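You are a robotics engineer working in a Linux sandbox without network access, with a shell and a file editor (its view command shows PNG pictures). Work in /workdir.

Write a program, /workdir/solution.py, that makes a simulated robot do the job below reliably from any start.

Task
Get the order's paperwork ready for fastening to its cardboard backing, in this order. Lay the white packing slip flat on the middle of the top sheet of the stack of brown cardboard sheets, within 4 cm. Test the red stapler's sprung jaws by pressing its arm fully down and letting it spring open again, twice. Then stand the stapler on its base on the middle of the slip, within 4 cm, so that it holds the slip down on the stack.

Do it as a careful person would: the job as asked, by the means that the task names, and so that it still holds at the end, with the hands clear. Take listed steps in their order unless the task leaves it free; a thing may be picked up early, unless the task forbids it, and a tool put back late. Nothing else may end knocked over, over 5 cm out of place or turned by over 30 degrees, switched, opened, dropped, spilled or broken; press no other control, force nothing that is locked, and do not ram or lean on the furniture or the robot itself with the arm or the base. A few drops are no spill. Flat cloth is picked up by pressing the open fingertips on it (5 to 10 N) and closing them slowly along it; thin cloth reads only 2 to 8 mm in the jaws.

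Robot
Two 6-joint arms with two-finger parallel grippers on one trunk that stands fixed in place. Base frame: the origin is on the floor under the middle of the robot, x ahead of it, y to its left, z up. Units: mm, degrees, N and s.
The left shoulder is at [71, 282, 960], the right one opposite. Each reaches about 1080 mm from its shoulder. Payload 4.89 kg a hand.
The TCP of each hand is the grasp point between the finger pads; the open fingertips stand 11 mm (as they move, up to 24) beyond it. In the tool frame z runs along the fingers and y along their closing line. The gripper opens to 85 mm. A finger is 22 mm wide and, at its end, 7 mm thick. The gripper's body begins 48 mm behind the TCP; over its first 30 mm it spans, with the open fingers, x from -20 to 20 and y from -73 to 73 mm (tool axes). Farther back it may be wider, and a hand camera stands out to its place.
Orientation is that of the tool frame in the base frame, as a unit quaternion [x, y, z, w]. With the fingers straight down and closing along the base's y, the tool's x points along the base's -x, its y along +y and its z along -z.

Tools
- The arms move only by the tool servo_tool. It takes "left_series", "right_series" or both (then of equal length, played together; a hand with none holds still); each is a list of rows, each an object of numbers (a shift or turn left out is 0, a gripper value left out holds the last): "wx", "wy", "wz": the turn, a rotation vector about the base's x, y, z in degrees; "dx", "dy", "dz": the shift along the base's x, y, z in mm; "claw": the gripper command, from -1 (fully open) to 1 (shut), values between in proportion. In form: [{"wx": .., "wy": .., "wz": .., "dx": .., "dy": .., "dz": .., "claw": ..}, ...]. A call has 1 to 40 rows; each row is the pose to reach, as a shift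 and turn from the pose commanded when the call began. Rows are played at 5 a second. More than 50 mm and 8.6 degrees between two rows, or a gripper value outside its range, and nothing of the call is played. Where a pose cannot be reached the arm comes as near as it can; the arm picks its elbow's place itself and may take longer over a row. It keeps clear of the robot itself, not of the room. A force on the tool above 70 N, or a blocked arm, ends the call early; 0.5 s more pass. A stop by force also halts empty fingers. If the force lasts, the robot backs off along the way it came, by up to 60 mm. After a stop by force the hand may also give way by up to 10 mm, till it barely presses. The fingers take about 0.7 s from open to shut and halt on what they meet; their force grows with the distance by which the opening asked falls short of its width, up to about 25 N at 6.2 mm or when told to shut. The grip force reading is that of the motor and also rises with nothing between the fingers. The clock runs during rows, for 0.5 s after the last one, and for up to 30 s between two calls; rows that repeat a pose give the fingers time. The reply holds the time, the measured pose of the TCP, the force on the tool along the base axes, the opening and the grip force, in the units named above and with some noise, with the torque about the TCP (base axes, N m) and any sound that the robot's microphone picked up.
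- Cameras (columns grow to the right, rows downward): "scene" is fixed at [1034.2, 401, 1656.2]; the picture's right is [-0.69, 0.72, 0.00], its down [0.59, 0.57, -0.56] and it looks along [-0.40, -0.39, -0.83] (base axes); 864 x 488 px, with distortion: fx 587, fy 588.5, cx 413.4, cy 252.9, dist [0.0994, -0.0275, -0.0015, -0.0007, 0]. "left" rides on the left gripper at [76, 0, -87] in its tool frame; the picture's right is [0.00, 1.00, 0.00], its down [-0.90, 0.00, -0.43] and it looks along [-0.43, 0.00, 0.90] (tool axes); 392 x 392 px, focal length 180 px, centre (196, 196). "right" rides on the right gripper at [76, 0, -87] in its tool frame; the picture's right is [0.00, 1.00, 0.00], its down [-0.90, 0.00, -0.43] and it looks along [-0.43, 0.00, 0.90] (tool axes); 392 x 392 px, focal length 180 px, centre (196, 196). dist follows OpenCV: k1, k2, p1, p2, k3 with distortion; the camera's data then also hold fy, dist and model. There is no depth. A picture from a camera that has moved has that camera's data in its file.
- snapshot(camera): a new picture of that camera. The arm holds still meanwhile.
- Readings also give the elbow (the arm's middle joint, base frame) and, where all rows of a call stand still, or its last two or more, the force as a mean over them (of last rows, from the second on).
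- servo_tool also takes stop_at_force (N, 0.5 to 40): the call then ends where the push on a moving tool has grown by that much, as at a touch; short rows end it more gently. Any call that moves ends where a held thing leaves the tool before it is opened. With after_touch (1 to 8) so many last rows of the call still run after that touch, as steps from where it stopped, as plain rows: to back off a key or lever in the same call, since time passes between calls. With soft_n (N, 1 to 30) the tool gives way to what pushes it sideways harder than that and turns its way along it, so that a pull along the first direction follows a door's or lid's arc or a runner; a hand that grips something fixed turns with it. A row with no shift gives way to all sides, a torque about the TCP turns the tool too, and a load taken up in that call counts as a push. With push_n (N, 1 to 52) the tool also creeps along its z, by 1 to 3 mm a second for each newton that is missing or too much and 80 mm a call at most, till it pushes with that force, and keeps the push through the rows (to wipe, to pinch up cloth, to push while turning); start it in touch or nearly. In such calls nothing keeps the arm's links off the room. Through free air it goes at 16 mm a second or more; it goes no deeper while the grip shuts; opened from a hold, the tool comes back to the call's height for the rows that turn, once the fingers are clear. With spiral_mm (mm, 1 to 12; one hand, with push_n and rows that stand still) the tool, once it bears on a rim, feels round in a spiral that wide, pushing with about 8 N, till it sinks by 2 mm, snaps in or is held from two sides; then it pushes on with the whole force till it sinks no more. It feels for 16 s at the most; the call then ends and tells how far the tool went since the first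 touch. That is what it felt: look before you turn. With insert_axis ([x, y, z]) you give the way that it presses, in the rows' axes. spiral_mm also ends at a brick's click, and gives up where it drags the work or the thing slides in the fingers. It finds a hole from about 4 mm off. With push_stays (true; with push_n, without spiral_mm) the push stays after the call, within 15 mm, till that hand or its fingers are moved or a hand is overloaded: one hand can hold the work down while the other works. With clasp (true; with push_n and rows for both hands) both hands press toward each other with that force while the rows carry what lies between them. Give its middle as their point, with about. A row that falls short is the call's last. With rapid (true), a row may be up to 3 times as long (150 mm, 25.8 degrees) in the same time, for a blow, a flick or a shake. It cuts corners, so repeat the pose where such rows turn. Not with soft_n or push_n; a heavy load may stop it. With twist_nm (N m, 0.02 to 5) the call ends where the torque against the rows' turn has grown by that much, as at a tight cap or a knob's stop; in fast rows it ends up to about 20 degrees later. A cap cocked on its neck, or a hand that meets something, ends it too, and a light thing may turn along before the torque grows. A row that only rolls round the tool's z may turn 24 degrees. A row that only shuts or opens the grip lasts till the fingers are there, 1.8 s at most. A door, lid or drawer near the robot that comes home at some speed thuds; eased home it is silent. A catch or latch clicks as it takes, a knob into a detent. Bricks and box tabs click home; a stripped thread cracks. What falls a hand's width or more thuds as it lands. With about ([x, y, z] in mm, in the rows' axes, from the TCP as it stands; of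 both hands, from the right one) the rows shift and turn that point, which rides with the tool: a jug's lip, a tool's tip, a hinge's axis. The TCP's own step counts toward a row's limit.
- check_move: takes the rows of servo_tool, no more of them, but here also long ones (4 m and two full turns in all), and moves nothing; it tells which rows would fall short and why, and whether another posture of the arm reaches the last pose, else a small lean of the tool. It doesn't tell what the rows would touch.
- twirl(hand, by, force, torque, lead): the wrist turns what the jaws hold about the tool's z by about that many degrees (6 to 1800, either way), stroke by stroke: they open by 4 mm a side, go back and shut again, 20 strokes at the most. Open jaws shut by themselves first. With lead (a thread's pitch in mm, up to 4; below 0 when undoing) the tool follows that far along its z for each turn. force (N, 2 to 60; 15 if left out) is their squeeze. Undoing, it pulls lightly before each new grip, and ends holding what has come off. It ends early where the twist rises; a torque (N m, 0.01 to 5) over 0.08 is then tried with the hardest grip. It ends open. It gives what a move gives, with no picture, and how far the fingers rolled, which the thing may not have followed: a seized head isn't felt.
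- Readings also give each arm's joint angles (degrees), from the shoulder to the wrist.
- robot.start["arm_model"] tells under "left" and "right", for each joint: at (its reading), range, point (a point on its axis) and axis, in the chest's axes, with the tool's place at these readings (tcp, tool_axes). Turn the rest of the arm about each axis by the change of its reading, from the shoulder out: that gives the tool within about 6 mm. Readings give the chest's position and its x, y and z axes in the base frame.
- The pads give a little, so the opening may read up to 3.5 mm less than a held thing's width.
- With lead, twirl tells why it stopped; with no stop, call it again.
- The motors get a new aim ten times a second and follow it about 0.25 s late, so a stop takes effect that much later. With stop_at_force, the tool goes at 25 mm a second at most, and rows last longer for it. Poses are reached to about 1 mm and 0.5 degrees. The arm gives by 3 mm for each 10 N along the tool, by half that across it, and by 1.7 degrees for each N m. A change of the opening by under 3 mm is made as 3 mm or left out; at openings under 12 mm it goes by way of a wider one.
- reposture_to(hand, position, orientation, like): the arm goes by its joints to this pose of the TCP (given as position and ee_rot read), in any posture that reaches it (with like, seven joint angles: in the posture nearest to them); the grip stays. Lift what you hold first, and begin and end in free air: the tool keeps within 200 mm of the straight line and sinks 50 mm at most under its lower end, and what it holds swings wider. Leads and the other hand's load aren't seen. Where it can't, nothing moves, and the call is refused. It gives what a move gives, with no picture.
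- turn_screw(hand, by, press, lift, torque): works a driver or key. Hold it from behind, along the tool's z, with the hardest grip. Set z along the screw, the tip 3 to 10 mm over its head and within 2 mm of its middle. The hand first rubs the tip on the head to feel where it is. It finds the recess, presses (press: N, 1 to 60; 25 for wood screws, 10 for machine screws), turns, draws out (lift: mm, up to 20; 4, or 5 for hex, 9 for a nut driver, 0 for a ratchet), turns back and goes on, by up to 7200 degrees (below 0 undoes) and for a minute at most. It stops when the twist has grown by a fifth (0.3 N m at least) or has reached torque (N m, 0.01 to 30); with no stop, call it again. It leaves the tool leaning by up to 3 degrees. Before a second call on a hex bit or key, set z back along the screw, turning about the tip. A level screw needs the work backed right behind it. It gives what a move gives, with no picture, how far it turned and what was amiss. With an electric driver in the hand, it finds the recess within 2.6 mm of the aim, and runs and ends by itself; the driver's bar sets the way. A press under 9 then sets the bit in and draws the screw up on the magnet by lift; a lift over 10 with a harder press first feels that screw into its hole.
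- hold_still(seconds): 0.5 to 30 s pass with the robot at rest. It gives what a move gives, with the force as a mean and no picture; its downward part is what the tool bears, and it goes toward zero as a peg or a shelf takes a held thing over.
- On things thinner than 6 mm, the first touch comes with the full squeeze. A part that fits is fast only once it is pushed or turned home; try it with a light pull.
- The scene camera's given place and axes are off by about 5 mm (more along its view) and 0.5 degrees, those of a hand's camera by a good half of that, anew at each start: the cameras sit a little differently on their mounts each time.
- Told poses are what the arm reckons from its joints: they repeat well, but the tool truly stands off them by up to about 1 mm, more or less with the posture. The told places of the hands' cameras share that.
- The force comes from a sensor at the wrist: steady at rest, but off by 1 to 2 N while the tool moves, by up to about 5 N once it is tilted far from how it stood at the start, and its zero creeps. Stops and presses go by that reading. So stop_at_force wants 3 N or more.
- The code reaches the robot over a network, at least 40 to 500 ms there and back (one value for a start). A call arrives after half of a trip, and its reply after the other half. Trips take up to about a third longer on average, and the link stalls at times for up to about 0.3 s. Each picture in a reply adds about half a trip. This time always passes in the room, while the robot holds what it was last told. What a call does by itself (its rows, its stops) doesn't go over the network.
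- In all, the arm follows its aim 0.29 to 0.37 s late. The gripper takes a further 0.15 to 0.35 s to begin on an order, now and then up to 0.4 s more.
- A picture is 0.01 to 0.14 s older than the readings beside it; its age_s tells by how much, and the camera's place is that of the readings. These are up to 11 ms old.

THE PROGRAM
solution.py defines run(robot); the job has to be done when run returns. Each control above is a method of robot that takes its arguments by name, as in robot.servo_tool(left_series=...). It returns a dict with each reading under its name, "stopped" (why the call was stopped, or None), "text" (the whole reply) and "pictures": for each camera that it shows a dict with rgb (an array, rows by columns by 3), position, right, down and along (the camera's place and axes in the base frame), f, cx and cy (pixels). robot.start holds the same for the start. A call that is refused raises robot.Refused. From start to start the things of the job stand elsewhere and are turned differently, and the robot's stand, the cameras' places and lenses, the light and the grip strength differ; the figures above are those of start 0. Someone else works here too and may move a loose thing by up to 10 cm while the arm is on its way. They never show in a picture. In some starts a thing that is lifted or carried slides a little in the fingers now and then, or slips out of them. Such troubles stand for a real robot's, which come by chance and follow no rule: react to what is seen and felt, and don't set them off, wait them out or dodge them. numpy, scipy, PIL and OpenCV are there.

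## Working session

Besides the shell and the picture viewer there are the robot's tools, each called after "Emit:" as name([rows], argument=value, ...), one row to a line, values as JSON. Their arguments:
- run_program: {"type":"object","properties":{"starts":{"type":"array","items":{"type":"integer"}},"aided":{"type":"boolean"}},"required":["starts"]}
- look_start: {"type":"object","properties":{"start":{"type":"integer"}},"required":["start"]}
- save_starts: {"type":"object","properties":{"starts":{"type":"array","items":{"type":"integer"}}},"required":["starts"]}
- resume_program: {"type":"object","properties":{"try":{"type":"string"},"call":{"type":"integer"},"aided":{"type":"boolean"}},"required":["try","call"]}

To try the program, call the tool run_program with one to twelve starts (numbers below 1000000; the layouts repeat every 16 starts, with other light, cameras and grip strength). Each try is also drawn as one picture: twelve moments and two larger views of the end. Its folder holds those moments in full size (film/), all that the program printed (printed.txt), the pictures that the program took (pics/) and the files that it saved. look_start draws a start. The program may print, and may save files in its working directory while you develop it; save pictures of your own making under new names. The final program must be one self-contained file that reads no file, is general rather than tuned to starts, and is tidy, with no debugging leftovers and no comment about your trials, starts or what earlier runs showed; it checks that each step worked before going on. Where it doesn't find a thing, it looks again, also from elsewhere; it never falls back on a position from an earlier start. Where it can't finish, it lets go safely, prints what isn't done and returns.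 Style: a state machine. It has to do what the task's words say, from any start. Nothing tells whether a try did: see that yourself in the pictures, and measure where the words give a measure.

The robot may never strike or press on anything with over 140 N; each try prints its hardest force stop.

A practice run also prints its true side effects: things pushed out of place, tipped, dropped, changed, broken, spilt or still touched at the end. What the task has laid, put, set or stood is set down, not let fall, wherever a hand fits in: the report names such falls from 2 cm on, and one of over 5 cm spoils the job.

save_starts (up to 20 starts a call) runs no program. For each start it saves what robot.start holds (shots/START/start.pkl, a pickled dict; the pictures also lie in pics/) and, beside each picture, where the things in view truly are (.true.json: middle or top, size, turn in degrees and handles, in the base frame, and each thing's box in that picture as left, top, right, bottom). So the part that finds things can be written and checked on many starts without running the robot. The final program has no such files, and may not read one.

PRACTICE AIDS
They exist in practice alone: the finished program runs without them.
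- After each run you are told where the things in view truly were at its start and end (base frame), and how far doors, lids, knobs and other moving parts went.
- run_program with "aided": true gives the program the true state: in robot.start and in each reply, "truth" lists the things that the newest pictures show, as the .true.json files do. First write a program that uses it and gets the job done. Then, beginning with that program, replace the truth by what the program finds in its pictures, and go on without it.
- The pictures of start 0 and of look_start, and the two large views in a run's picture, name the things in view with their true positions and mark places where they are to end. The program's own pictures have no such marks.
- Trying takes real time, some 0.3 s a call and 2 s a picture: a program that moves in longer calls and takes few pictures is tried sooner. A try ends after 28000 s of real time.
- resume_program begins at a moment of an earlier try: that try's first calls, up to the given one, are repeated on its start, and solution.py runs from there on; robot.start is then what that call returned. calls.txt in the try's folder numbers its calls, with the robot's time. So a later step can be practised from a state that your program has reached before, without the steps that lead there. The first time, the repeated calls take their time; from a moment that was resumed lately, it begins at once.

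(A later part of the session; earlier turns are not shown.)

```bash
            stopped = hand.play([shifted(hand.pose, -stroke * UP)], step=3, settle=2, stop_at_force=22)
            print("   # down", round(top - hand.pose.position[2], 1), round(hand.upward_force - rest, 1), stopped)
            if stopped or (hand.upward_force - rest > 13 and before - hand.pose.position[2] < 1.2):
                break
        else:
            raise Setback("the stapler's arm came to no stop")
        travel = top - hand.pose.position[2]
        if travel < 7:
            self.blobs = []
            raise Setback("the stapler's arm hardly gave way")
        print(f"the stapler's arm went down by {travel:.0f} mm to its stop")
        for _ in range(2):
            hand.play([Pose(at_height(hand.pose.position, top - 3), hand.pose.axes)], step=4, settle=2)
        print("   # up", round(top - hand.pose.position[2], 1), round(hand.upward_force - rest, 1))
        hand.go(Pose(at_height(hand.pose.position, top + 12), hand.pose.axes), step=4)

    def carry_poses(self, pose, stapler, roll, yaw):
        """The hand's poses from taking the stapler to standing it, turned to yaw, on the slip."""
        grip = pose.position
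        level = Pose(grip, turn(heading(stapler.yaw), -roll) @ pose.axes)
        rise = (self.stack.centre[2] + 10 - stapler.centre[2]) * UP
        toward = at_height(self.slip.centre - stapler.centre, 0)
        toward *= min(0.5, 70 / max(np.linalg.norm(toward), 1))
        down = carried(level, stapler, Thing(self.slip.centre, yaw))
        return [shifted(pose, rise + 0.05 * toward), shifted(level, rise + toward), shifted(down, 10 * UP), down]

    def plan_grip(self, stapler):
        stapler = Thing(self.resting(stapler.centre), stapler.yaw)
        along_slip = wrap(self.slip.yaw - stapler.yaw, 180)

        def options():
            for hand, axes, roll in self.stapler_axes(stapler, 30):
                nearer = -np.sign(heading(hand.bearing(stapler.centre)) @ heading(stapler.yaw))
                for way in (0, 15):
                    pose = Pose(stapler_points(stapler, np.array([way * nearer, 0, STAPLER_GRIP_HEIGHT])), axes)
                    if hand.arm.solve(pose, hand.arm.zero, hand.floor) is None and not hand.arm.follows(
                            hand.rig.robot.start[hand.name + "_joint angles"], [pose], hand.floor):
                        continue
                    for spin in (along_slip, along_slip - 180 * np.sign(along_slip), along_slip / 2, 0):
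                        poses = self.carry_poses(pose, stapler, roll, stapler.yaw + spin)
                        yield hand, pose, poses + [backed(poses[-1], 115)], (roll, spin)

        return self.first_way(stapler, options())

    def take_stapler(self):
        hand, pose, (roll, spin) = self.approach_stapler(self.plan_grip)
        print("   # grip with", hand.name, pose.axes[:, 2].round(2), "roll", roll, "spin", round(spin))
        hand.go(backed(pose, 52), step=25)
        blocked = hand.feel(pose, 5, step=5)
        overlap = stapler_overlap(hand.view(), self.stapler)
        print("   # overlap", round(overlap, 2), blocked)
        if blocked or overlap < 0.6:
            raise Setback("the stapler is not between the fingers")
        hand.grip(0)
        print("   # gripped", hand.opening, hand.reading("ft_force"))
        if not 24 < hand.opening < 44:
            hand.grip(STAPLER_OPENING)
            raise Setback("the fingers did not close on the stapler")
        self.holder, self.held = hand, (self.stapler, pose, roll, spin)
        return self.stand_stapler

    def stand_stapler(self):
        hand, (stapler, pose, roll, spin) = self.holder, self.held
        poses = self.carry_poses(pose, stapler, roll, stapler.yaw + spin)
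        hand.go(poses[0], step=6)
        print("   # lifted", hand.opening, hand.reading("ft_force"))
        hand.go(*poses[1:3], step=20, turn_step=5)
        print("   # hover", hand.opening, hand.reading("ft_force"))
        self.stapler = Thing(self.slip.centre + 10 * UP, stapler.yaw + spin)
        aim = self.slip
        seen = self.spot_slip(hand.view())
        print("   # slip", seen, (self.slip.centre - aim.centre).round(1))
        height = hand.touch_down(poses[3].position[2], 8, force=4)
        print("   # down", round(height - poses[3].position[2], 1))
        hand.grip(STAPLER_OPENING)
        self.holder = None
        self.stapler, self.blobs = Thing(aim.centre, stapler.yaw + spin), []
        hand.go(backed(hand.pose, 115), step=20)
        return self.check_all

    def check_all(self):
        view = self.look_down(self.stack.centre, yaw_of(self.edge.inward))
        if not (view and self.spot_stapler(view)):
            self.seek_stapler()
        if not (view and self.spot_slip(view, True)):
            self.seek_slip()
        if not (view and self.spot_stack(view)):
            self.seek_stack()
        slip_off, stapler_off = gap(self.slip.centre, self.stack.centre), gap(self.stapler.centre, self.slip.centre)
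        print(f"slip {slip_off:.0f} mm from the middle of the stack, stapler {stapler_off:.0f} mm from the middle of the slip")
        if stapler_off > GOOD_ENOUGH:
            return self.take_stapler
        for hand in self.hands:
            self.park(hand)
        print("done")
        return None

    # ------------------------------------------------------------ states: setbacks

    def withdraw(self, hand):
        """Backs a low hand out along its fingers."""
        here = hand.pose
        if self.table is not None and here.position[2] < self.table + 130:
            hand.play([shifted(here, 8 * UP), shifted(backed(here, 60), 30 * UP)], step=15)

    def recover(self):
        for hand in self.hands:
            self.withdraw(hand)
        self.holder = None
        if self.table is None or self.stack is None or self.edge is None:
            return self.survey
        if not self.laid:
            return self.check_slip
        self.seek_stapler()
        return self.test_stapler if self.presses < 2 else self.take_stapler

    def give_up(self):
        print("not done")


def run(robot):
    Job(robot).run()
EOF
cat > dev/build.sh <<'EOF'
cd /workdir; cat dev/p1_vision.py dev/p2_motion.py dev/p3_job.py > solution.py; python3 -m py_compile solution.py; rm -rf __pycache__
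EOF
sh dev/build.sh; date
```

```text
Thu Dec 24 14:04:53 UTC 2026
```

Emit:
run_program(starts=[0])

```text
start 0: the program ran to its end; ended at 359 s after 290 calls; force stops 0; side effects: none; picture: runs/006_start0/film.png
truly, at the start (base frame, mm): packing slip middle [438.0, 198.0, 750.0], turned 45.0 degrees; cardboard sheet middle [750.0, 170.0, 757.0], turned -45.0 degrees; stapler arm middle [924.0, -60.0, 791.0], turned to -0.0 degrees (shut 0.0, open 9.0); stapler middle [925.0, -61.0, 766.0], turned 116.0 degrees; cardboard sheet middle [750.0, 170.0, 752.0], turned -45.0 degrees; spent tape roll middle [851.0, 496.0, 769.0], turned 22.0 degrees
truly, at the end (base frame, mm): packing slip middle [760.0, 166.0, 760.0], turned 48.0 degrees; cardboard sheet middle [751.0, 170.0, 757.0], turned -45.0 degrees; stapler arm middle [763.0, 168.0, 801.0], turned to -0.0 degrees (shut 0.0, open 9.0); stapler middle [762.0, 167.0, 776.0], turned 48.0 degrees
truly, parts that move: stapler arm turns from 0 (shut) to 9 (open) degrees: -0 at the start, -0 to 9 on the way, -0 at the end; tape dispenser guard turns from 10 (shut) to 80 (open) degrees: 0 at the start, 0 to 0 on the way, 0 at the end; order carton back flap turns from 0 (shut) to 125 (open) degrees: 104 at the start, 104 to 104 on the way, 104 at the end; order carton left flap turns from 0 (shut) to 125 (open) degrees: 97 at the start, 97 to 97 on the way, 97 at the end; order carton right flap turns from 0 (shut) to 125 (open) degrees: 110 at the start, 110 to 110 on the way, 110 at the end; order carton front flap turns from 0 (shut) to 125 (open) degrees: 100 at the start, 100 to 100 on the way, 100 at the end
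tand_stapler
   # lifted 35.3 [-0.5, 0.6, -2.9]
   # hover 35.3 [-0.5, 0.5, -3.1]
   # slip False [0. 0. 0.]
   # down -0.4
 280.5 s  check_all
   # stapler left [736.4 144.  758.6] -133.3 misfit 0.41 size 92 margin 4.5 whole 1.0
slip 9 mm from the middle of the stack, stapler 33 mm from the middle of the slip
 282.3 s  take_stapler
   # stapler left [736.3 144.  758.7] -133.3 misfit 0.4 size 113 margin 4.4 whole 1.0
   # grip with left [ 0.  0. -1.] roll 0.0 spin 0
   # overlap 0.95 False
   # gripped 35.3 [0.2, 0.0, 0.0]
 290.2 s  stand_stapler
   # lifted 35.3 [-0.4, 0.1, -2.6]
   # hover 35.3 [-0.3, -0.1, -2.7]
   # slip True [-21.9 -24.3   0. ]
   # down 0.5
 298.6 s  check_all
   # stapler left [760.7 167.2 759.8] -132.9 misfit 0.38 size 84 margin 7.2 whole 1.0
slip 26 mm from the middle of the stack, stapler 33 mm from the middle of the slip
 299.8 s  take_stapler
   # stapler left [761.1 167.2 759.9] -132.9 misfit 0.43 size 113 margin 7.4 whole 1.0
   # grip with left [ 0.  0. -1.] roll 0.0 spin -1
   # overlap 0.96 False
   # gripped 35.3 [-0.4, 0.3, 0.4]
 308.1 s  stand_stapler
   # lifted 35.3 [-0.9, 0.2, -2.8]
   # hover 35.3 [0.5, 0.1, -2.7]
   # slip False [0. 0. 0.]
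   # down 0.4
 316.4 s  check_all
   # stapler left [738.8 141.7 758.3] -133.2 misfit 0.39 size 92 margin 5.3 whole 1.0
slip 27 mm from the middle of the stack, stapler 55 mm from the middle of the slip
 318.2 s  take_stapler
   # stapler left [738.8 141.8 758.6] -133.1 misfit 0.41 size 114 margin 4.8 whole 1.0
   # grip with left [ 0.  0. -1.] roll 0.0 spin 0
   # overlap 0.96 False
   # gripped 35.3 [0.2, -0.3, 0.3]
 326.7 s  stand_stapler
   # lifted 35.3 [-0.7, -0.5, -2.7]
   # hover 35.3 [-0.5, 0.2, -2.7]
   # slip True [-15.9 -18.    0. ]
   # down 0.3
 335.4 s  check_all
   # stapler left [777.8 182.8 759.6] -133.2 misfit 0.38 size 78 margin 8.2 whole 1.0
slip 10 mm from the middle of the stack, stapler 25 mm from the middle of the slip
 337.4 s  take_stapler
   # stapler left [777.8 182.8 760. ] -133.1 misfit 0.39 size 114 margin 10.7 whole 1.0
   # grip with left [ 0.  0. -1.] roll 0.0 spin 1
   # overlap 0.95 False
   # gripped 35.3 [0.4, -0.3, 0.2]
 345.4 s  stand_stapler
   # lifted 35.3 [-0.2, 0.1, -2.7]
   # hover 35.3 [-0.2, 0.1, -2.2]
   # slip False [0. 0. 0.]
   # down 0.2
 353.6 s  check_all
   # stapler left [761.4 164.1 759.4] -131.6 misfit 0.4 size 84 margin 6.5 whole 1.0
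slip 11 mm from the middle of the stack, stapler 0 mm from the middle of the slip
done
```

```bash
cd /workdir; d=$(ls -d runs/* | tail -1); echo $d; cat $d/printed.txt | cut -c1-160
```

```text
runs/006_start0
   0.0 s  survey
   # stapler scene [924.2 -53.5 754.4] -64.4 misfit 0.35 size 100 margin 14.2 whole 1.0
   7.0 s  plan_slip
   # plan left 28 120 [473.  65. 755.] edge 98.2 45.3
   7.0 s  slide_slip
   # slide [438.7 195.8 755.5] 45.1 [ -66.8 -116.8    0. ] 44.7
   # touch 750.3 [ 0.  -0.9 -5.1]
   # slide [455.8 109.4 750.3] 44.5 [-19.4 -43.4   0. ] 45.1
   # touch 750.2 [ 0.3 -0.7 -0.1]
   # slide [467.9  75.8 750.2] 44.1 [ -3.5 -11.1   0. ] 45.0
  38.0 s  take_slip
   # wedge 9.9 [4.6, -1.1, 5.4]
   # lifted 0.3 16.3
  50.8 s  lay_slip
   # hover 0.3 True [746.7 167.8 760.2] [-5.4 -8.9  0. ]
   # hover 0.3 True [747.1 168.  760.2] [0.4 0.2 0. ]
   # lay touch 759.2
  68.8 s  check_slip
the slip lies 7 mm from the middle of the stack
  73.2 s  test_stapler
   # stapler scene [923.6 -56.  749.8] -64.3 misfit 0.25 size 99 margin 17.9 whole 1.0
   # stapler right [925.2 -62.5 752.8] -64.1 misfit 0.42 size 121 margin 32.1 whole 1.0
   # press with right [ 0.19  0.09 -0.98]
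   # top -1.8 overlap 0.95
   # down 9.9 4.7 None
   # down 12.4 6.9 None
   # down 12.6 11.6 None
   # down 12.8 18.1 None
the stapler's arm went down by 13 mm to its stop
   # up 4.2 2.1
   # top -0.9 overlap 0.95
   # down 9.4 5.7 None
   # down 13.1 6.5 None
   # down 13.7 10.6 None
   # down 13.9 16.6 None
the stapler's arm went down by 14 mm to its stop
   # up 4.4 2.8
 119.2 s  take_stapler
   # stapler left [922.  -61.3 751.9] -64.2 misfit 0.47 size 111 margin 22.7 whole 1.0
   # stapler left [1644.1 -210.4  750.2] 163.4 misfit 0.06 size 22 margin 2.4 whole 0.08
   # grip with left [ 0.18 -0.37 -0.91] roll 0.0 spin -72
   # overlap 0.95 False
   # gripped 35.6 [-1.3, 1.3, 1.0]
 136.6 s  stand_stapler
   # lifted 35.6 [-1.2, -0.1, -1.8]
   # hover 35.6 [-1.2, -0.4, -2.2]
   # slip True [13.8 20.9  0. ]
   # down 0.8
 148.8 s  check_all
   # stapler left [749.6 168.4 758.6] -135.0 misfit 0.47 size 99 margin 2.4 whole 1.0
slip 35 mm from the middle of the stack, stapler 33 mm from the middle of the slip
 153.6 s  take_stapler
   # stapler left [752.1 169.6 759.6] -135.3 misfit 0.44 size 113 margin 10.5 whole 1.0
   # grip with left [ 0.  0. -1.] roll 0.0 spin -1
   # overlap 0.95 False
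   # gripped 35.3 [-0.7, 0.4, -0.1]
 164.2 s  stand_stapler
   # lifted 35.3 [-0.2, -0.3, -3.1]
   # hover 35.3 [-0.4, -0.1, -2.6]
   # slip True [-14.3 -25.6   0. ]
   # down 0.1
 172.9 s  check_all
   # stapler left [768.4 195.1 759.6] -135.2 misfit 0.4 size 76 margin 8.2 whole 1.0
slip 6 mm from the middle of the stack, stapler 29 mm from the middle of the slip
 174.3 s  take_stapler
   # stapler left [768.3 195.  759.8] -135.3 misfit 0.42 size 114 margin 10.5 whole 1.0
   # grip with left [ 0.  0. -1.] roll 0.0 spin 0
   # overlap 0.96 False
   # gripped 35.3 [-0.2, -0.3, -0.3]
 182.2 s  stand_stapler
   # lifted 35.3 [-0.2, 0.1, -2.8]
   # hover 35.3 [-0.3, 0.6, -2.6]
   # slip True [-20.6 -22.5   0. ]
   # down 0.9
 190.3 s  check_all
   # stapler left [752.9 170.8 759.7] -135.3 misfit 0.37 size 83 margin 7.9 whole 1.0
slip 25 mm from the middle of the stack, stapler 30 mm from the middle of the slip
 191.5 s  take_stapler
   # stapler left [752.5 170.5 759.6] -135.3 misfit 0.45 size 114 margin 7.5 whole 1.0
   # grip with left [ 0.  0. -1.] roll 0.0 spin 0
   # overlap 0.95 False
   # gripped 35.3 [-0.6, 0.3, 0.1]
 199.9 s  stand_stapler
   # lifted 35.3 [-0.5, -0.3, -3.1]
   # hover 35.3 [0.0, 0.4, -2.5]
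   # slip False [0. 0. 0.]
   # down 0.8
 208.1 s  check_all
   # stapler left [733.1 148.4 758.6] -134.5 misfit 0.37 size 92 margin 5.8 whole 1.0
slip 6 mm from the middle of the stack, stapler 31 mm from the middle of the slip
 209.3 s  take_stapler
   # stapler left [733.2 148.8 758.5] -134.5 misfit 0.43 size 113 margin 4.6 whole 1.0
   # grip with left [ 0.  0. -1.] roll 0.0 spin 0
   # overlap 0.95 False
   # gripped 35.3 [-0.1, -0.3, 0.1]
 217.2 s  stand_stapler
   # lifted 35.3 [-0.2, -0.1, -2.6]
   # hover 35.3 [-0.6, 0.2, -2.5]
   # slip True [-21.9 -22.9   0. ]
   # down 0.3
 225.6 s  check_all
   # stapler left [757.  169.1 760. ] -134.5 misfit 0.4 size 83 margin 6.6 whole 1.0
slip 26 mm from the middle of the stack, stapler 32 mm from the middle of the slip
 226.8 s  take_stapler
   # stapler left [757.2 169.4 759.7] -134.5 misfit 0.44 size 114 margin 6.8 whole 1.0
   # grip with left [ 0.  0. -1.] roll 0.0 spin 0
   # overlap 0.95 False
   # gripped 35.3 [-0.1, 0.1, 0.1]
 235.3 s  stand_stapler
   # lifted 35.3 [0.2, 0.6, -3.0]
   # hover 35.3 [-0.3, -0.1, -2.4]
   # slip False [0. 0. 0.]
   # down -0.3
 243.7 s  check_all
   # stapler left [734.4 145.5 758.1] -134.1 misfit 0.38 size 92 margin 5.5 whole 1.0
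slip 3 mm from the middle of the stack, stapler 33 mm from the middle of the slip
 245.5 s  take_stapler
   # stapler left [734.5 145.6 758.4] -134.0 misfit 0.45 size 113 margin 4.4 whole 1.0
   # grip with left [ 0.  0. -1.] roll 0.0 spin 1
   # overlap 0.95 False
   # gripped 35.3 [0.1, -0.1, 0.4]
 254.0 s  stand_stapler
   # lifted 35.3 [-0.1, -0.2, -2.8]
   # hover 35.3 [-0.5, 0.1, -2.8]
   # slip True [-21.4 -24.1   0. ]
   # down 0.6
 262.1 s  check_all
   # stapler left [758.9 169.2 759.5] -133.0 misfit 0.42 size 85 margin 6.0 whole 1.0
slip 25 mm from the middle of the stack, stapler 33 mm from the middle of the slip
 263.9 s  take_stapler
   # stapler left [758.6 168.7 760. ] -133.0 misfit 0.45 size 114 margin 6.6 whole 1.0
   # grip with left [ 0.  0. -1.] roll 0.0 spin -1
   # overlap 0.96 False
   # gripped 35.3 [0.3, -0.1, 0.3]
 272.2 s  stand_stapler
   # lifted 35.3 [-0.5, 0.6, -2.9]
   # hover 35.3 [-0.5, 0.5, -3.1]
   # slip False [0. 0. 0.]
   # down -0.4
 280.5 s  check_all
   # stapler left [736.4 144.  758.6] -133.3 misfit 0.41 size 92 margin 4.5 whole 1.0
slip 9 mm from the middle of the stack, stapler 33 mm from the middle of the slip
 282.3 s  take_stapler
   # stapler left [736.3 144.  758.7] -133.3 misfit 0.4 size 113 margin 4.4 whole 1.0
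   # grip with left [ 0.  0. -1.] roll 0.0 spin 0
   # overlap 0.95 False
   # gripped 35.3 [0.2, 0.0, 0.0]
 290.2 s  stand_stapler
   # lifted 35.3 [-0.4, 0.1, -2.6]
   # hover 35.3 [-0.3, -0.1, -2.7]
   # slip True [-21.9 -24.3   0. ]
   # down 0.5
 298.6 s  check_all
   # stapler left [760.7 167.2 759.8] -132.9 misfit 0.38 size 84 margin 7.2 whole 1.0
slip 26 mm from the middle of the stack, stapler 33 mm from the middle of the slip
 299.8 s  take_stapler
   # stapler left [761.1 167.2 759.9] -132.9 misfit 0.43 size 113 margin 7.4 whole 1.0
   # grip with left [ 0.  0. -1.] roll 0.0 spin -1
   # overlap 0.96 False
   # gripped 35.3 [-0.4, 0.3, 0.4]
 308.1 s  stand_stapler
   # lifted 35.3 [-0.9, 0.2, -2.8]
   # hover 35.3 [0.5, 0.1, -2.7]
   # slip False [0. 0. 0.]
   # down 0.4
 316.4 s  check_all
   # stapler left [738.8 141.7 758.3] -133.2 misfit 0.39 size 92 margin 5.3 whole 1.0
slip 27 mm from the middle of the stack, stapler 55 mm from the middle of the slip
 318.2 s  take_stapler
   # stapler left [738.8 141.8 758.6] -133.1 misfit 0.41 size 114 margin 4.8 whole 1.0
   # grip with left [ 0.  0. -1.] roll 0.0 spin 0
   # overlap 0.96 False
   # gripped 35.3 [0.2, -0.3, 0.3]
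 326.7 s  stand_stapler
   # lifted 35.3 [-0.7, -0.5, -2.7]
   # hover 35.3 [-0.5, 0.2, -2.7]
   # slip True [-15.9 -18.    0. ]
   # down 0.3
 335.4 s  check_all
   # stapler left [777.8 182.8 759.6] -133.2 misfit 0.38 size 78 margin 8.2 whole 1.0
slip 10 mm from the middle of the stack, stapler 25 mm from the middle of the slip
 337.4 s  take_stapler
   # stapler left [777.8 182.8 760. ] -133.1 misfit 0.39 size 114 margin 10.7 whole 1.0
   # grip with left [ 0.  0. -1.] roll 0.0 spin 1
   # overlap 0.95 False
   # gripped 35.3 [0.4, -0.3, 0.2]
 345.4 s  stand_stapler
   # lifted 35.3 [-0.2, 0.1, -2.7]
   # hover 35.3 [-0.2, 0.1, -2.2]
   # slip False [0. 0. 0.]
   # down 0.2
 353.6 s  check_all
   # stapler left [761.4 164.1 759.4] -131.6 misfit 0.4 size 84 margin 6.5 whole 1.0
slip 11 mm from the middle of the stack, stapler 0 mm from the middle of the slip
done
```

```bash
cd /workdir && wc -l dev/p*.py && cat dev/p1_vision.py
```

```text
  393 dev/p1_vision.py
  221 dev/p2_motion.py
  560 dev/p3_job.py
 1174 total
"""Lay the packing slip on the cardboard stack, test the stapler twice, stand it on the slip.

Units are mm, degrees, N and s; all places are in the robot's base frame.
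"""
import itertools
from collections import namedtuple

import cv2
import numpy as np
from scipy.optimize import least_squares
from scipy.spatial.transform import Rotation

UP = np.array([0.0, 0.0, 1.0])

# The things of the job.
SLIP_SIZE = np.array([148.0, 105.0])
STACK_SIZE = np.array([280.0, 200.0])
STACK_HEIGHT = 10.0
STAPLER_SIZE = np.array([150.0, 38.0])
# Sections of the stapler's open red arm: way ahead of the middle, half width, bottom, top.
ARM_SECTIONS = np.array([[-73.5, 10.2, 30.9, 44.2], [-69.3, 15.8, 30.4, 45.8],
                         [-35.4, 17.2, 33.8, 53.2], [0.0, 17.0, 37.2, 59.0],
                         [35.6, 17.2, 44.0, 59.9], [60.8, 15.2, 49.0, 58.1],
                         [66.1, 6.7, 47.2, 54.2]])

Thing = namedtuple("Thing", "centre yaw")     # centre of a sheet's face or the stapler's sole
Edge = namedtuple("Edge", "point inward")     # the table's edge


# ---------------------------------------------------------------- geometry

def heading(yaw):
    return np.array([np.cos(np.radians(yaw)), np.sin(np.radians(yaw)), 0.0])


def yaw_of(vector):
    return float(np.degrees(np.arctan2(vector[1], vector[0])))


def wrap(angle, period=360.0):
    return (angle + period / 2) % period - period / 2


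def turn(axis, angle):
    return Rotation.from_rotvec(np.asarray(axis) * np.radians(angle)).as_matrix()


def gap(a, b):
    """Level distance of two places."""
    return float(np.hypot(a[0] - b[0], a[1] - b[1]))


def at_height(point, z):
    return np.array([point[0], point[1], z], float)


def corners(thing, size):
    signs = np.array([[1, 1, 0], [1, -1, 0], [-1, -1, 0], [-1, 1, 0]])
    return thing.centre + (signs * np.append(size, 0) / 2) @ turn(UP, thing.yaw).T


def outside(thing, size, points):
    """How far points lie outside a rectangle; below 0 inside."""
    local = (np.asarray(points) - thing.centre) @ turn(UP, thing.yaw)
    return (np.abs(local[..., :2]) - size / 2).max(-1)


def clearance(a, a_size, b, b_size):
    """Room between two rectangles; below 0 where they overlap."""
    room = []
    for one, size, other in ((a, a_size, corners(b, b_size)), (b, b_size, corners(a, a_size))):
        local = ((other - one.centre) @ turn(UP, one.yaw))[:, :2]
        room += [*(local.min(0) - size / 2), *(-local.max(0) - size / 2)]
    return max(room)


def fingertip(opening):
    """How far the fingertips stand beyond the TCP; they swing on 57 mm links."""
    return np.sqrt(57.2 ** 2 - (opening / 2 - 5.0) ** 2) - 32.8


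# ---------------------------------------------------------------- seeing

class View:
    """A picture with its camera. Pixels that show the camera's own hand are not used."""

    def __init__(self, reply, camera):
        picture = reply["pictures"][camera]
        self.camera = camera
        self.rgb = np.asarray(picture["rgb"], np.float32)
        self.position = np.asarray(picture["position"], float)
        self.axes = np.array([picture["right"], picture["down"], picture["along"]], float)
        self.focal = np.array([picture["f"], picture.get("fy", picture["f"])])
        self.middle = np.array([picture["cx"], picture["cy"]]) - 0.5
        self.dist = picture.get("dist")
        self.free = np.ones(self.rgb.shape[:2], np.uint8)
        if camera != "scene":
            self.hide_hand(reply)

    def hide_hand(self, reply):
        place = np.asarray(reply[self.camera + "_position"], float)
        axes = Rotation.from_quat(reply[self.camera + "_ee_rot"]).as_matrix()
        opening = float(np.clip(reply[self.camera + "_opening"], 0, 85))
        half, tip = opening / 2, fingertip(opening)
        finger = [(13, half - 2, tip + 2), (13, half + 10, tip + 2), (14, half - 2, tip - 55),
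                  (15, half + 18, tip - 40)]
        links = [(17, half + 28, tip - 44), (21, half, tip - 48), (21, 78, -55), (21, 10, -85),
                 (21, 78, -85)]
        parts = [[(sx * x, side * y, z) for x, y, z in part for sx in (1, -1)]
                 for part in (finger, links) for side in (1, -1)]
        parts.append([(x, y, z) for x in (-30, 30) for y in (-40, 40) for z in (-58, -85)])
        for part in parts:
            self.hide(place + np.array(part) @ axes.T)

    def hide(self, points):
        self.free[self.silhouette(points)] = 0

    def silhouette(self, points):
        pixels = np.clip(self.project(points)[0], -9999, 9999).round().astype(np.int32)
        return cv2.fillConvexPoly(np.zeros_like(self.free), cv2.convexHull(pixels), 1) > 0

    def project(self, points):
        local = (points - self.position) @ self.axes.T
        depth = np.maximum(local[..., 2], 1.0)
        x, y = local[..., 0] / depth, local[..., 1] / depth
        valid = local[..., 2] > 1.0
        if self.dist is not None:
            k1, k2, p1, p2, k3 = self.dist
            r2 = np.minimum(x * x + y * y, 1.5)
            valid &= r2 < 1.5
            gain = 1 + r2 * (k1 + r2 * (k2 + r2 * k3))
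            x, y = (x * gain + 2 * p1 * x * y + p2 * (r2 + 2 * x * x),
                    y * gain + p1 * (r2 + 2 * y * y) + 2 * p2 * x * y)
        return np.stack([x, y], -1) * self.focal + self.middle, valid

    def on_plane(self, pixels, z):
        """Where the rays through pixels meet the level plane at z."""
        flat = ((np.asarray(pixels, float) - self.middle) / self.focal).reshape(-1, 1, 2)
        if self.dist is not None:
            flat = cv2.undistortPoints(flat, np.eye(3), np.asarray(self.dist, float))
        rays = np.insert(flat[:, 0], 2, 1.0, axis=1) @ self.axes
        return self.position + rays * ((z - self.position[2]) / np.minimum(rays[:, 2:], -1e-3))

    def sample(self, points):
        """Colours at a grid of places, and which of them this picture shows."""
        pixels, valid = self.project(points)
        pixels = np.where(valid[..., None], np.clip(pixels, -9, 9999), -9).astype(np.float32)
        rgb = cv2.remap(self.rgb, pixels, None, cv2.INTER_LINEAR, borderMode=cv2.BORDER_REPLICATE)
        return rgb, cv2.remap(self.free, pixels, None, cv2.INTER_NEAREST) > 0

    def plan(self, centre, yaw, half, step):
        """The level plane around centre as seen from above, indexed [along yaw, across]."""
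        along, across = (np.arange(-(h // step), h // step + 1) * step for h in half)
        return self.sample(centre + along[:, None, None] * heading(yaw)
                           + across[None, :, None] * heading(yaw + 90))


def whiteness(rgb):
    return np.log(rgb.min(-1) + 15)


def warmth(rgb):
    return np.log((rgb[..., 0] + 15) / (rgb[..., 2] + 15))


def redness(rgb):
    red, green, blue = np.moveaxis(rgb, -1, 0)
    return red - np.maximum(green, blue) - 2 * np.abs(green - blue)


class SheetFinder:
    """Finds a level rectangle of known size that stands out in one colour channel."""

    CONTRAST = 0.2

    def __init__(self, size, thickness, channel, colour_fits):
        self.size, self.thickness = size, thickness
        self.channel, self.colour_fits = channel, colour_fits

    def without_print(self, rgb, step):
        width = int(7 / step) // 2 * 2 + 1
        return cv2.morphologyEx(self.channel(rgb), cv2.MORPH_CLOSE, np.ones((width, width)))

    def guesses(self, view, near, radius, step=3.0):
        """The few poses around near whose four sides have the most contrast."""
        half = radius + self.size.max() * 0.7
        rgb, seen = view.plan(near, 0, (half, half), step)
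        image, middle = self.without_print(rgb, step), len(rgb) // 2
        long, short = (int(round(s / 2 / step)) for s in self.size)
        found = []
        for yaw in np.arange(0, 180, 4.0):
            warp = cv2.getRotationMatrix2D((middle, middle), -yaw, 1)
            turned = cv2.warpAffine(image, warp, image.shape)
            shown = cv2.warpAffine(seen.astype(np.float32), warp, image.shape) > 0.99
            score = 0
            for axis, way, span in ((0, long, (2 * short, 1)), (1, short, (1, 2 * long))):
                rise = (np.roll(turned, -2, axis) - np.roll(turned, 2, axis)) / self.CONTRAST
                rise = np.clip(rise, -1, 1) * (np.roll(shown, -2, axis) & np.roll(shown, 2, axis))
                rise = cv2.blur(rise, span)
                score = score + np.roll(rise, way, axis) - np.roll(rise, -way, axis)
            cell = np.unravel_index(score.argmax(), score.shape)
            centre = near + turn(UP, yaw) @ np.append(np.array(cell) - middle, 0) * step
            found.append((score.max() / 4, Thing(centre, yaw)))
        found.sort(key=lambda item: -item[0])
        return [thing for score, thing in found[:5] if score > 0.4]

    def rim_points(self, view, guess, reach):
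        """Rows of (side's axis, side's sign, way along the side, offset of the rim, contrast)."""
        rgb, seen = view.plan(guess.centre, guess.yaw, self.size / 2 + reach + 6, 1.0)
        image = self.without_print(rgb, 1.0)
        eye = (view.position - guess.centre) @ turn(UP, guess.yaw)
        rows = []
        for axis, sign in itertools.product((0, 1), (1, -1)):
            flank = max(sign * eye[axis] - self.size[axis] / 2, 0) * self.thickness / (eye[2] + self.thickness)
            side, shown = (np.moveaxis(a, axis, 0)[::sign] for a in (image, seen))
            first = len(side) // 2 + int(self.size[axis] / 2) - reach - 3
            length = self.size[1 - axis]
            for way in np.arange(-length / 2 + 8, length / 2 - 7, 6.0):
                column = side.shape[1] // 2 + int(round(way))
                window = np.s_[first:first + 2 * reach + 7, column - 3:column + 4]
                if shown[window].all():
                    profile = np.exp(side[window].mean(1))
                    fall = profile[:-4] - profile[4:]
                    i = 1 + int(fall[1:-1].argmax())
                    bend = min(fall[i - 1] - 2 * fall[i] + fall[i + 1], -1e-6)
                    peak = i + np.clip((fall[i - 1] - fall[i + 1]) / (2 * bend), -0.5, 0.5)
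                    offset = first + 2 + peak - len(side) // 2 - self.size[axis] / 2 - flank
                    contrast = np.log(profile[max(i - 1, 0)] / profile[min(i + 5, len(profile) - 1)])
                    rows.append((axis, sign, way, offset, contrast))
        return np.array(rows).reshape(-1, 5)

    def fit(self, view, guess, free_height=False):
        """The pose near guess that fits the rim, with the share of the rim that bears it out."""
        for reach in (14, 7, 5):
            axis, sign, way, offset, contrast = self.rim_points(view, guess, reach).T
            sharp = contrast > 0.4 * self.CONTRAST
            if min((sharp & (axis == 0)).sum(), (sharp & (axis == 1)).sum()) < 5:
                return None, 0.0
            half = np.where(axis == 0, *self.size) / 2
            terms = np.stack([sign * (axis == 0), sign * (axis == 1),
                              sign * way * (2 * axis - 1) / 50, half / 50 * free_height], 1)
            weight = sharp * 1.0
            for scale in (8, 6, 4, 3, 2, 1.5, 1.5):
                shift = np.linalg.solve((terms.T * weight) @ terms + 0.01 * np.eye(4),
                                        (terms.T * weight) @ offset)
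                miss = offset - terms @ shift
                weight = sharp / (1 + (miss / scale) ** 2) ** 2
            centre = guess.centre + turn(UP, guess.yaw) @ np.append(shift[:2], 0)
            centre = view.position + (centre - view.position) / (1 + shift[3] / 50)
            guess = Thing(centre, guess.yaw + np.degrees(shift[2] / 50))
        agree = sharp & (np.abs(miss) < 2 + 0.01 * self.size[0])
        rgb, seen = view.plan(guess.centre, guess.yaw, self.size / 2 - 5, 3.0)
        if (agree.mean() < 0.55 or min(agree[axis == 0].sum(), agree[axis == 1].sum()) < 5
                or not seen.any() or not self.colour_fits(rgb[seen])):
            return None, 0.0
        return guess, agree.sum() * 6.0 / (2 * self.size.sum() - 48)

    def find(self, view, near, radius, free_height=False):
        fits = [self.fit(view, guess, free_height) for guess in self.guesses(view, near, radius)]
        thing, share = max(fits, key=lambda item: item[1], default=(None, 0.0))
        return (thing, share) if share > 0.5 else (None, 0.0)

    def follow(self, view, last):
        """The sheet where it was last seen, or else near there."""
        thing, share = self.fit(view, last)
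        if share < 0.6:
            found, found_share = self.find(view, last.centre, 150)
            thing = found if found_share > share else thing if share > 0.3 else None
        return thing


SLIP = SheetFinder(SLIP_SIZE, 0.0, whiteness,
                   lambda rgb: np.mean((rgb.min(-1) > 65) & (np.abs(warmth(rgb)) < 0.27)) > 0.35)
STACK = SheetFinder(STACK_SIZE, STACK_HEIGHT, warmth, lambda rgb: np.mean(warmth(rgb) > 0.25) > 0.45)


def find_edge(view, slip, stack, known=None):
    """The table's edge between the slip and the robot: a long straight step near the slip."""
    step = 2.0
    rgb, seen = view.plan(slip.centre, 0, (480, 480), step)
    cells = np.moveaxis(np.indices(seen.shape) - len(seen) // 2, 0, -1)
    points = slip.centre + np.insert(cells * step, 2, 0, axis=-1)
    seen &= (outside(slip, SLIP_SIZE, points) > 4) & (outside(stack, STACK_SIZE, points) > 15)
    image = cv2.GaussianBlur(np.dstack([np.log(rgb[..., 0] + 15), 2.5 * warmth(rgb)]), (0, 0), 1.2)
    slopes = np.stack(np.gradient(image, axis=(0, 1)), -1)
    stronger = np.linalg.norm(slopes, axis=-1).argmax(-1)
    slope = np.where(stronger[..., None] == 0, slopes[:, :, 0], slopes[:, :, 1])
    fixed = (slope * 1000).astype(np.int16)
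    rim = cv2.Canny(fixed[..., 1].copy(), fixed[..., 0].copy(), 35, 60, L2gradient=True) > 0
    rim &= cv2.erode(seen.astype(np.uint8), np.ones((7, 7))) > 0
    points, facing = points[rim], np.degrees(np.arctan2(slope[rim][:, 1], slope[rim][:, 0]))

    best, merit = None, -np.inf
    middle, spread = (yaw_of(slip.centre), 75) if known is None else (yaw_of(known.inward), 4)
    for yaw in middle + np.arange(-spread, spread, 0.5):
        inward = heading(yaw)
        along = points[np.abs(wrap(facing - yaw, 180)) < 12]
        inside = (slip.centre - along) @ inward
        levels = np.arange(2.0, slip.centre @ inward - 175, step)
        if known is not None:
            levels = levels[np.abs(levels - (slip.centre - known.point) @ known.inward) < 25]
        members = np.abs(inside - levels[:, None]) < 2.5
        length = members.sum(1) * step
        score = np.where(length > 130, length - 1.5 * levels, -np.inf)
        if len(score) and score.max() > merit:
            best, merit = along[members[score.argmax()]], score.max()
    if best is None:
        return None
    point = best.mean(0)
    normal = np.cross(UP, np.linalg.svd(best - point, full_matrices=False)[2][0])
    return Edge(point, normal * np.sign(normal @ point))


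ARM_POINTS = np.array([(x, side * share * half, z) for x, half, bottom, top in ARM_SECTIONS
                       for share, z in ((1, bottom), (1, top - 7), (0.8, top - 2.5), (0.4, top))
                       for side in (1, -1)])
COMPASS = np.array([heading(yaw)[:2] for yaw in np.arange(0, 360, 7.5)])
Blob = namedtuple("Blob", "view extent whole guess")


def red_parts(view):
    smooth = cv2.GaussianBlur(view.rgb, (0, 0), 0.6)
    red = redness(smooth)
    return smooth, red, (red > 12) & (red > 0.22 * smooth[..., 0])


def red_blobs(view, z):
    """Red patches of about the size of the stapler's arm, with their extent in each direction."""
    smooth, red, mask = red_parts(view)
    count, labels = cv2.connectedComponents(mask.astype(np.uint8))
    inner = cv2.erode(view.free, np.ones((5, 5)), borderValue=0)
    blobs = []
    for label in 1 + np.flatnonzero(np.bincount(labels.ravel(), minlength=count)[1:] > 60):
        patch = labels == label
        around = cv2.dilate(patch.astype(np.uint8), np.ones((5, 5)))
        r, g, b = smooth[around > 0].T
        if np.mean((r > 1.7 * g) & (g - b > 0.24 * (r - b))) > 0.15:      # orange
            continue
        fine = cv2.resize(red * around, None, fx=3, fy=3) > 0.42 * np.median(red[patch])
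        outlines = cv2.findContours(fine.astype(np.uint8), cv2.RETR_EXTERNAL, cv2.CHAIN_APPROX_NONE)[0]
        outline = (max(outlines, key=len)[:, 0] - 1) / 3
        places = view.on_plane(outline, z + 48)[:, :2].astype(np.float32)
        centre, size, angle = cv2.minAreaRect(places)
        if 70 < max(size) < 230 and 18 < min(size) < 90:
            reach = outline @ COMPASS.T
            columns, rows = np.maximum(outline[reach.argmax(0)].round().astype(int), 0).T
            guess = Thing(at_height(centre, z), angle + 90 * (size[1] > size[0]))
            blobs.append(Blob(view, reach.max(0), inner[rows, columns] > 0, guess))
    return blobs


def fit_stapler(blobs):
    """The upright stapler that explains blobs of several views, the last being the closest.

    Returns it with its misfit in pixels and how much worse it fits turned end for end.
    """
    guess = blobs[-1].guess

    def misses(values):
        points = guess.centre + values[:3] + ARM_POINTS @ turn(UP, values[3]).T
        result = [values[2:3] * 0.7]
        for blob in blobs:
            miss = (blob.view.project(points)[0] @ COMPASS.T).max(0) - blob.extent
            miss = np.where(blob.whole, miss, np.minimum(miss, 0))
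            if blob is not blobs[-1]:
                miss -= COMPASS @ np.clip(miss @ COMPASS * 2 / len(COMPASS), -12, 12)
            result.append(miss)
        return np.concatenate(result)

    best, other = sorted((least_squares(misses, [0, 0, 0, guess.yaw + flip], loss="soft_l1", max_nfev=40)
                          for flip in (0, 180)), key=lambda result: result.cost)
    stapler = Thing(guess.centre + best.x[:3], wrap(best.x[3]))
    return stapler, float(np.sqrt(np.mean(best.fun ** 2))), other.cost / best.cost


def stapler_points(stapler, points=ARM_POINTS):
    return stapler.centre + points @ turn(UP, stapler.yaw).T


def stapler_outline(stapler):
    """Points that enclose the whole stapler with a margin."""
    base = np.array([(x, y, z) for x in (-80, 80) for y in (-23, 23) for z in (0, 10)])
    return stapler_points(stapler, np.vstack([base, ARM_POINTS * [1.1, 1.3, 1.05]]))


def stapler_overlap(view, stapler):
    """How well the red in a picture covers the arm of a stapler at this pose, from 0 to 1."""
    expected = view.silhouette(stapler_points(stapler)) & (view.free > 0)
    around = cv2.dilate(expected.astype(np.uint8), np.ones((81, 81))) & view.free
    red = red_parts(view)[2] & (around > 0)
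    return (red & expected).sum() / max((red | expected).sum(), 1)
```

```bash
cd /workdir && cat dev/p2_motion.py
```

```text
# ---------------------------------------------------------------- moving

Pose = namedtuple("Pose", "position axes")


class Setback(Exception):
    """A step did not work out; the state machine looks afresh and tries again."""


def tool_axes(along, closing):
    closing = closing - along * (closing @ along)
    closing = closing / np.linalg.norm(closing)
    return np.stack([np.cross(closing, along), closing, along], 1)


def upright(yaw):
    """Fingers straight down, with the camera behind them as seen along yaw."""
    return tool_axes(-UP, heading(yaw + 90))


def shifted(pose, shift):
    return Pose(pose.position + shift, pose.axes)


def backed(pose, way):
    return shifted(pose, -way * pose.axes[:, 2])


def carried(pose, thing, goal):
    """The hand's pose once the thing it has hold of has gone to goal."""
    spin = turn(UP, goal.yaw - thing.yaw)
    return Pose(goal.centre + spin @ (pose.position - thing.centre), spin @ pose.axes)


def turn_between(a, b):
    return np.degrees(Rotation.from_matrix(b @ a.T).as_rotvec())


def between(start, poses, step, turn_step):
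    """Evenly spaced poses from start through poses."""
    result = []
    for pose in poses:
        shift, spin = pose.position - start.position, turn_between(start.axes, pose.axes)
        count = int(np.ceil(max(np.linalg.norm(shift) / step, np.linalg.norm(spin) / turn_step, 1)))
        result += [Pose(start.position + shift * share, turn(spin, share) @ start.axes)
                   for share in np.arange(1, count + 1) / count]
        start = pose
    return result


def lowest_tip(axes):
    """The lowest point of the shut fingertips, from the TCP."""
    side = np.clip(-axes[2, :2] / 0.15, -1, 1)
    return axes @ np.array([11 * side[0], 7 * side[1], fingertip(0)])


class Arm:
    """Kinematics from the robot's own arm model, for choosing among tool poses."""

    def __init__(self, start, name):
        model = start["arm_model"][name]
        chest, origin = np.array(start["chest axes"]).T, np.array(start["chest position"])
        self.used = [i for i, axis in enumerate(model["axis"]) if any(axis)]
        self.zero = np.array(model["at"])[self.used]
        self.limits = np.array(model["range"])[self.used] + [4, -4]
        self.limits[2, 0] = 14      # never with the elbow quite stretched
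        self.points = np.array(model["point"])[self.used] @ chest.T + origin
        self.axes = np.array(model["axis"])[self.used] @ chest.T
        self.axes /= np.linalg.norm(self.axes, axis=1)[:, None]
        self.tool = Pose(chest @ model["tcp"] + origin, chest @ np.array(model["tool_axes"]).T)

    def forward(self, angles):
        spin, shift, points, axes = np.eye(3), np.zeros(3), [], []
        turns = Rotation.from_rotvec(self.axes * np.radians(angles - self.zero)[:, None]).as_matrix()
        for joint, point, axis in zip(turns, self.points, self.axes):
            points.append(spin @ point + shift)
            axes.append(spin @ axis)
            shift, spin = shift + spin @ (point - joint @ point), spin @ joint
        return Pose(spin @ self.tool.position + shift, spin @ self.tool.axes), np.array(points), np.array(axes)

    def solve(self, pose, angles, floor):
        """Joint angles near the given ones for a pose, with the wrist above floor; else None."""
        for _ in range(20):
            tool, points, axes = self.forward(angles)
            miss = np.append(pose.position - tool.position,
                             300 * np.radians(turn_between(tool.axes, pose.axes)))
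            if np.linalg.norm(miss) < 1:
                return angles if points[2:5, 2].min() > floor else None
            jacobian = np.vstack([np.cross(axes, tool.position - points).T, 300 * axes.T])
            change = np.degrees(jacobian.T @ np.linalg.solve(jacobian @ jacobian.T + 25 * np.eye(6), miss))
            angles = np.clip(angles + change * min(1, 15 / np.abs(change).max()), *self.limits.T)
        return None

    def follows(self, angles, poses, floor):
        angles = np.asarray(angles, float)[self.used]
        for pose in between(self.forward(angles)[0], poses, 80, 20):
            angles = self.solve(pose, angles, floor)
            if angles is None:
                return False
        return True


class Rig:
    """The robot with its newest readings."""

    def __init__(self, robot):
        self.robot, self.readings = robot, dict(robot.start)

    def call(self, tool, **arguments):
        try:
            reply = getattr(self.robot, tool)(**arguments)
        except self.robot.Refused as refusal:
            raise Setback(f"{tool} was refused: {refusal}") from refusal
        self.readings.update(reply)
        return reply

    def view(self, camera):
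        self.call("snapshot", camera=camera)
        return View(self.readings, camera)


class Hand:
    def __init__(self, rig, name):
        self.rig, self.name = rig, name
        self.arm = Arm(rig.robot.start, name)
        shoulder = self.arm.points[0]
        self.home = Pose(shoulder + [340, np.sign(shoulder[1]) * 100, 130], upright(0))
        self.floor = -np.inf        # the wrist's joints stay above this height

    def reading(self, name):
        return self.rig.readings[f"{self.name}_{name}"]

    @property
    def pose(self):
        return Pose(np.array(self.reading("position"), float),
                    Rotation.from_quat(self.reading("ee_rot")).as_matrix())

    @property
    def opening(self):
        return self.reading("opening")

    @property
    def upward_force(self):
        return self.reading("ft_force")[2]

    def bearing(self, point):
        return yaw_of(point - self.arm.points[0])

    def view(self):
        return self.rig.view(self.name)

    def series(self, base, poses, opening=None):
        rows = []
        for pose in poses:
            values = np.append(pose.position - base.position, turn_between(base.axes, pose.axes))
            rows.append(dict(zip(("dx", "dy", "dz", "wx", "wy", "wz"), map(float, values))))
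            if opening is not None:
                rows[-1]["claw"] = 1 - 2 * float(opening) / 85
        return {self.name + "_series": rows}

    def can_go(self, poses):
        """Whether the arm can run through poses, clear of the table and of the robot itself."""
        if not self.arm.follows(self.reading("joint angles"), poses, self.floor):
            return False
        rows = self.series(self.pose, between(self.pose, poses, 400, 50)[:40])
        try:
            return "fall short" not in self.rig.robot.check_move(**rows)["text"]
        except self.rig.robot.Refused:
            return False

    def route(self, poses, height):
        """A way over the things on the table and on through poses, or None."""
        here, there = self.pose, poses[0]
        if gap(here.position, there.position) < 130 and np.linalg.norm(turn_between(here.axes, there.axes)) < 45:
            ways = [[]]
        else:
            ways = []
        rise, descent = (Pose(at_height(p.position, max(p.position[2], height)), p.axes) for p in (here, there))
        middle = (rise.position + descent.position) / 2
        ways += [[rise, descent], [rise, Pose(middle, upright(self.bearing(middle))), descent],
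                 [rise, self.home, descent]]
        return next((way + [there] for way in ways if self.can_go(way + list(poses))), None)

    def play(self, poses, opening=None, step=40.0, turn_step=7.0, settle=0, **options):
        """Runs through poses; returns why the robot stopped early, or None."""
        base = self.pose
        rows = between(base, poses, step, turn_step) + [poses[-1]] * settle
        while rows:
            now, rows = rows[:40], rows[40:]
            stopped = self.rig.call("servo_tool", **self.series(base, now, opening), **options)["stopped"]
            if stopped:
                return stopped
            base = now[-1]
        return None

    def go(self, *poses, **options):
        """Runs through poses and makes sure that the hand got there."""
        stopped = self.play(poses, **options)
        if stopped or np.linalg.norm(self.pose.position - poses[-1].position) > 9:
            raise Setback(f"the {self.name} hand did not get where it should: {stopped or 'fell short'}")

    def grip(self, opening):
        self.play([self.pose], opening=opening, settle=2)

    def feel(self, pose, force=3.5, step=2.0):
        """Goes slowly toward pose; returns whether the hand met something on the way."""
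        return self.play([pose], step=step, stop_at_force=force) is not None

    def touch_down(self, height, spread, force=3.0):
        """Lowers the TCP till it touches, which is expected within spread of height."""
        for _ in range(3):
            here = self.pose
            if not self.feel(Pose(at_height(here.position, height - spread), here.axes), force):
                break
            if self.pose.position[2] < height + spread:
                return self.pose.position[2]
            if here.position[2] - self.pose.position[2] < 1.5:
                break
        raise Setback(f"the {self.name} hand felt no surface at the expected height")
```

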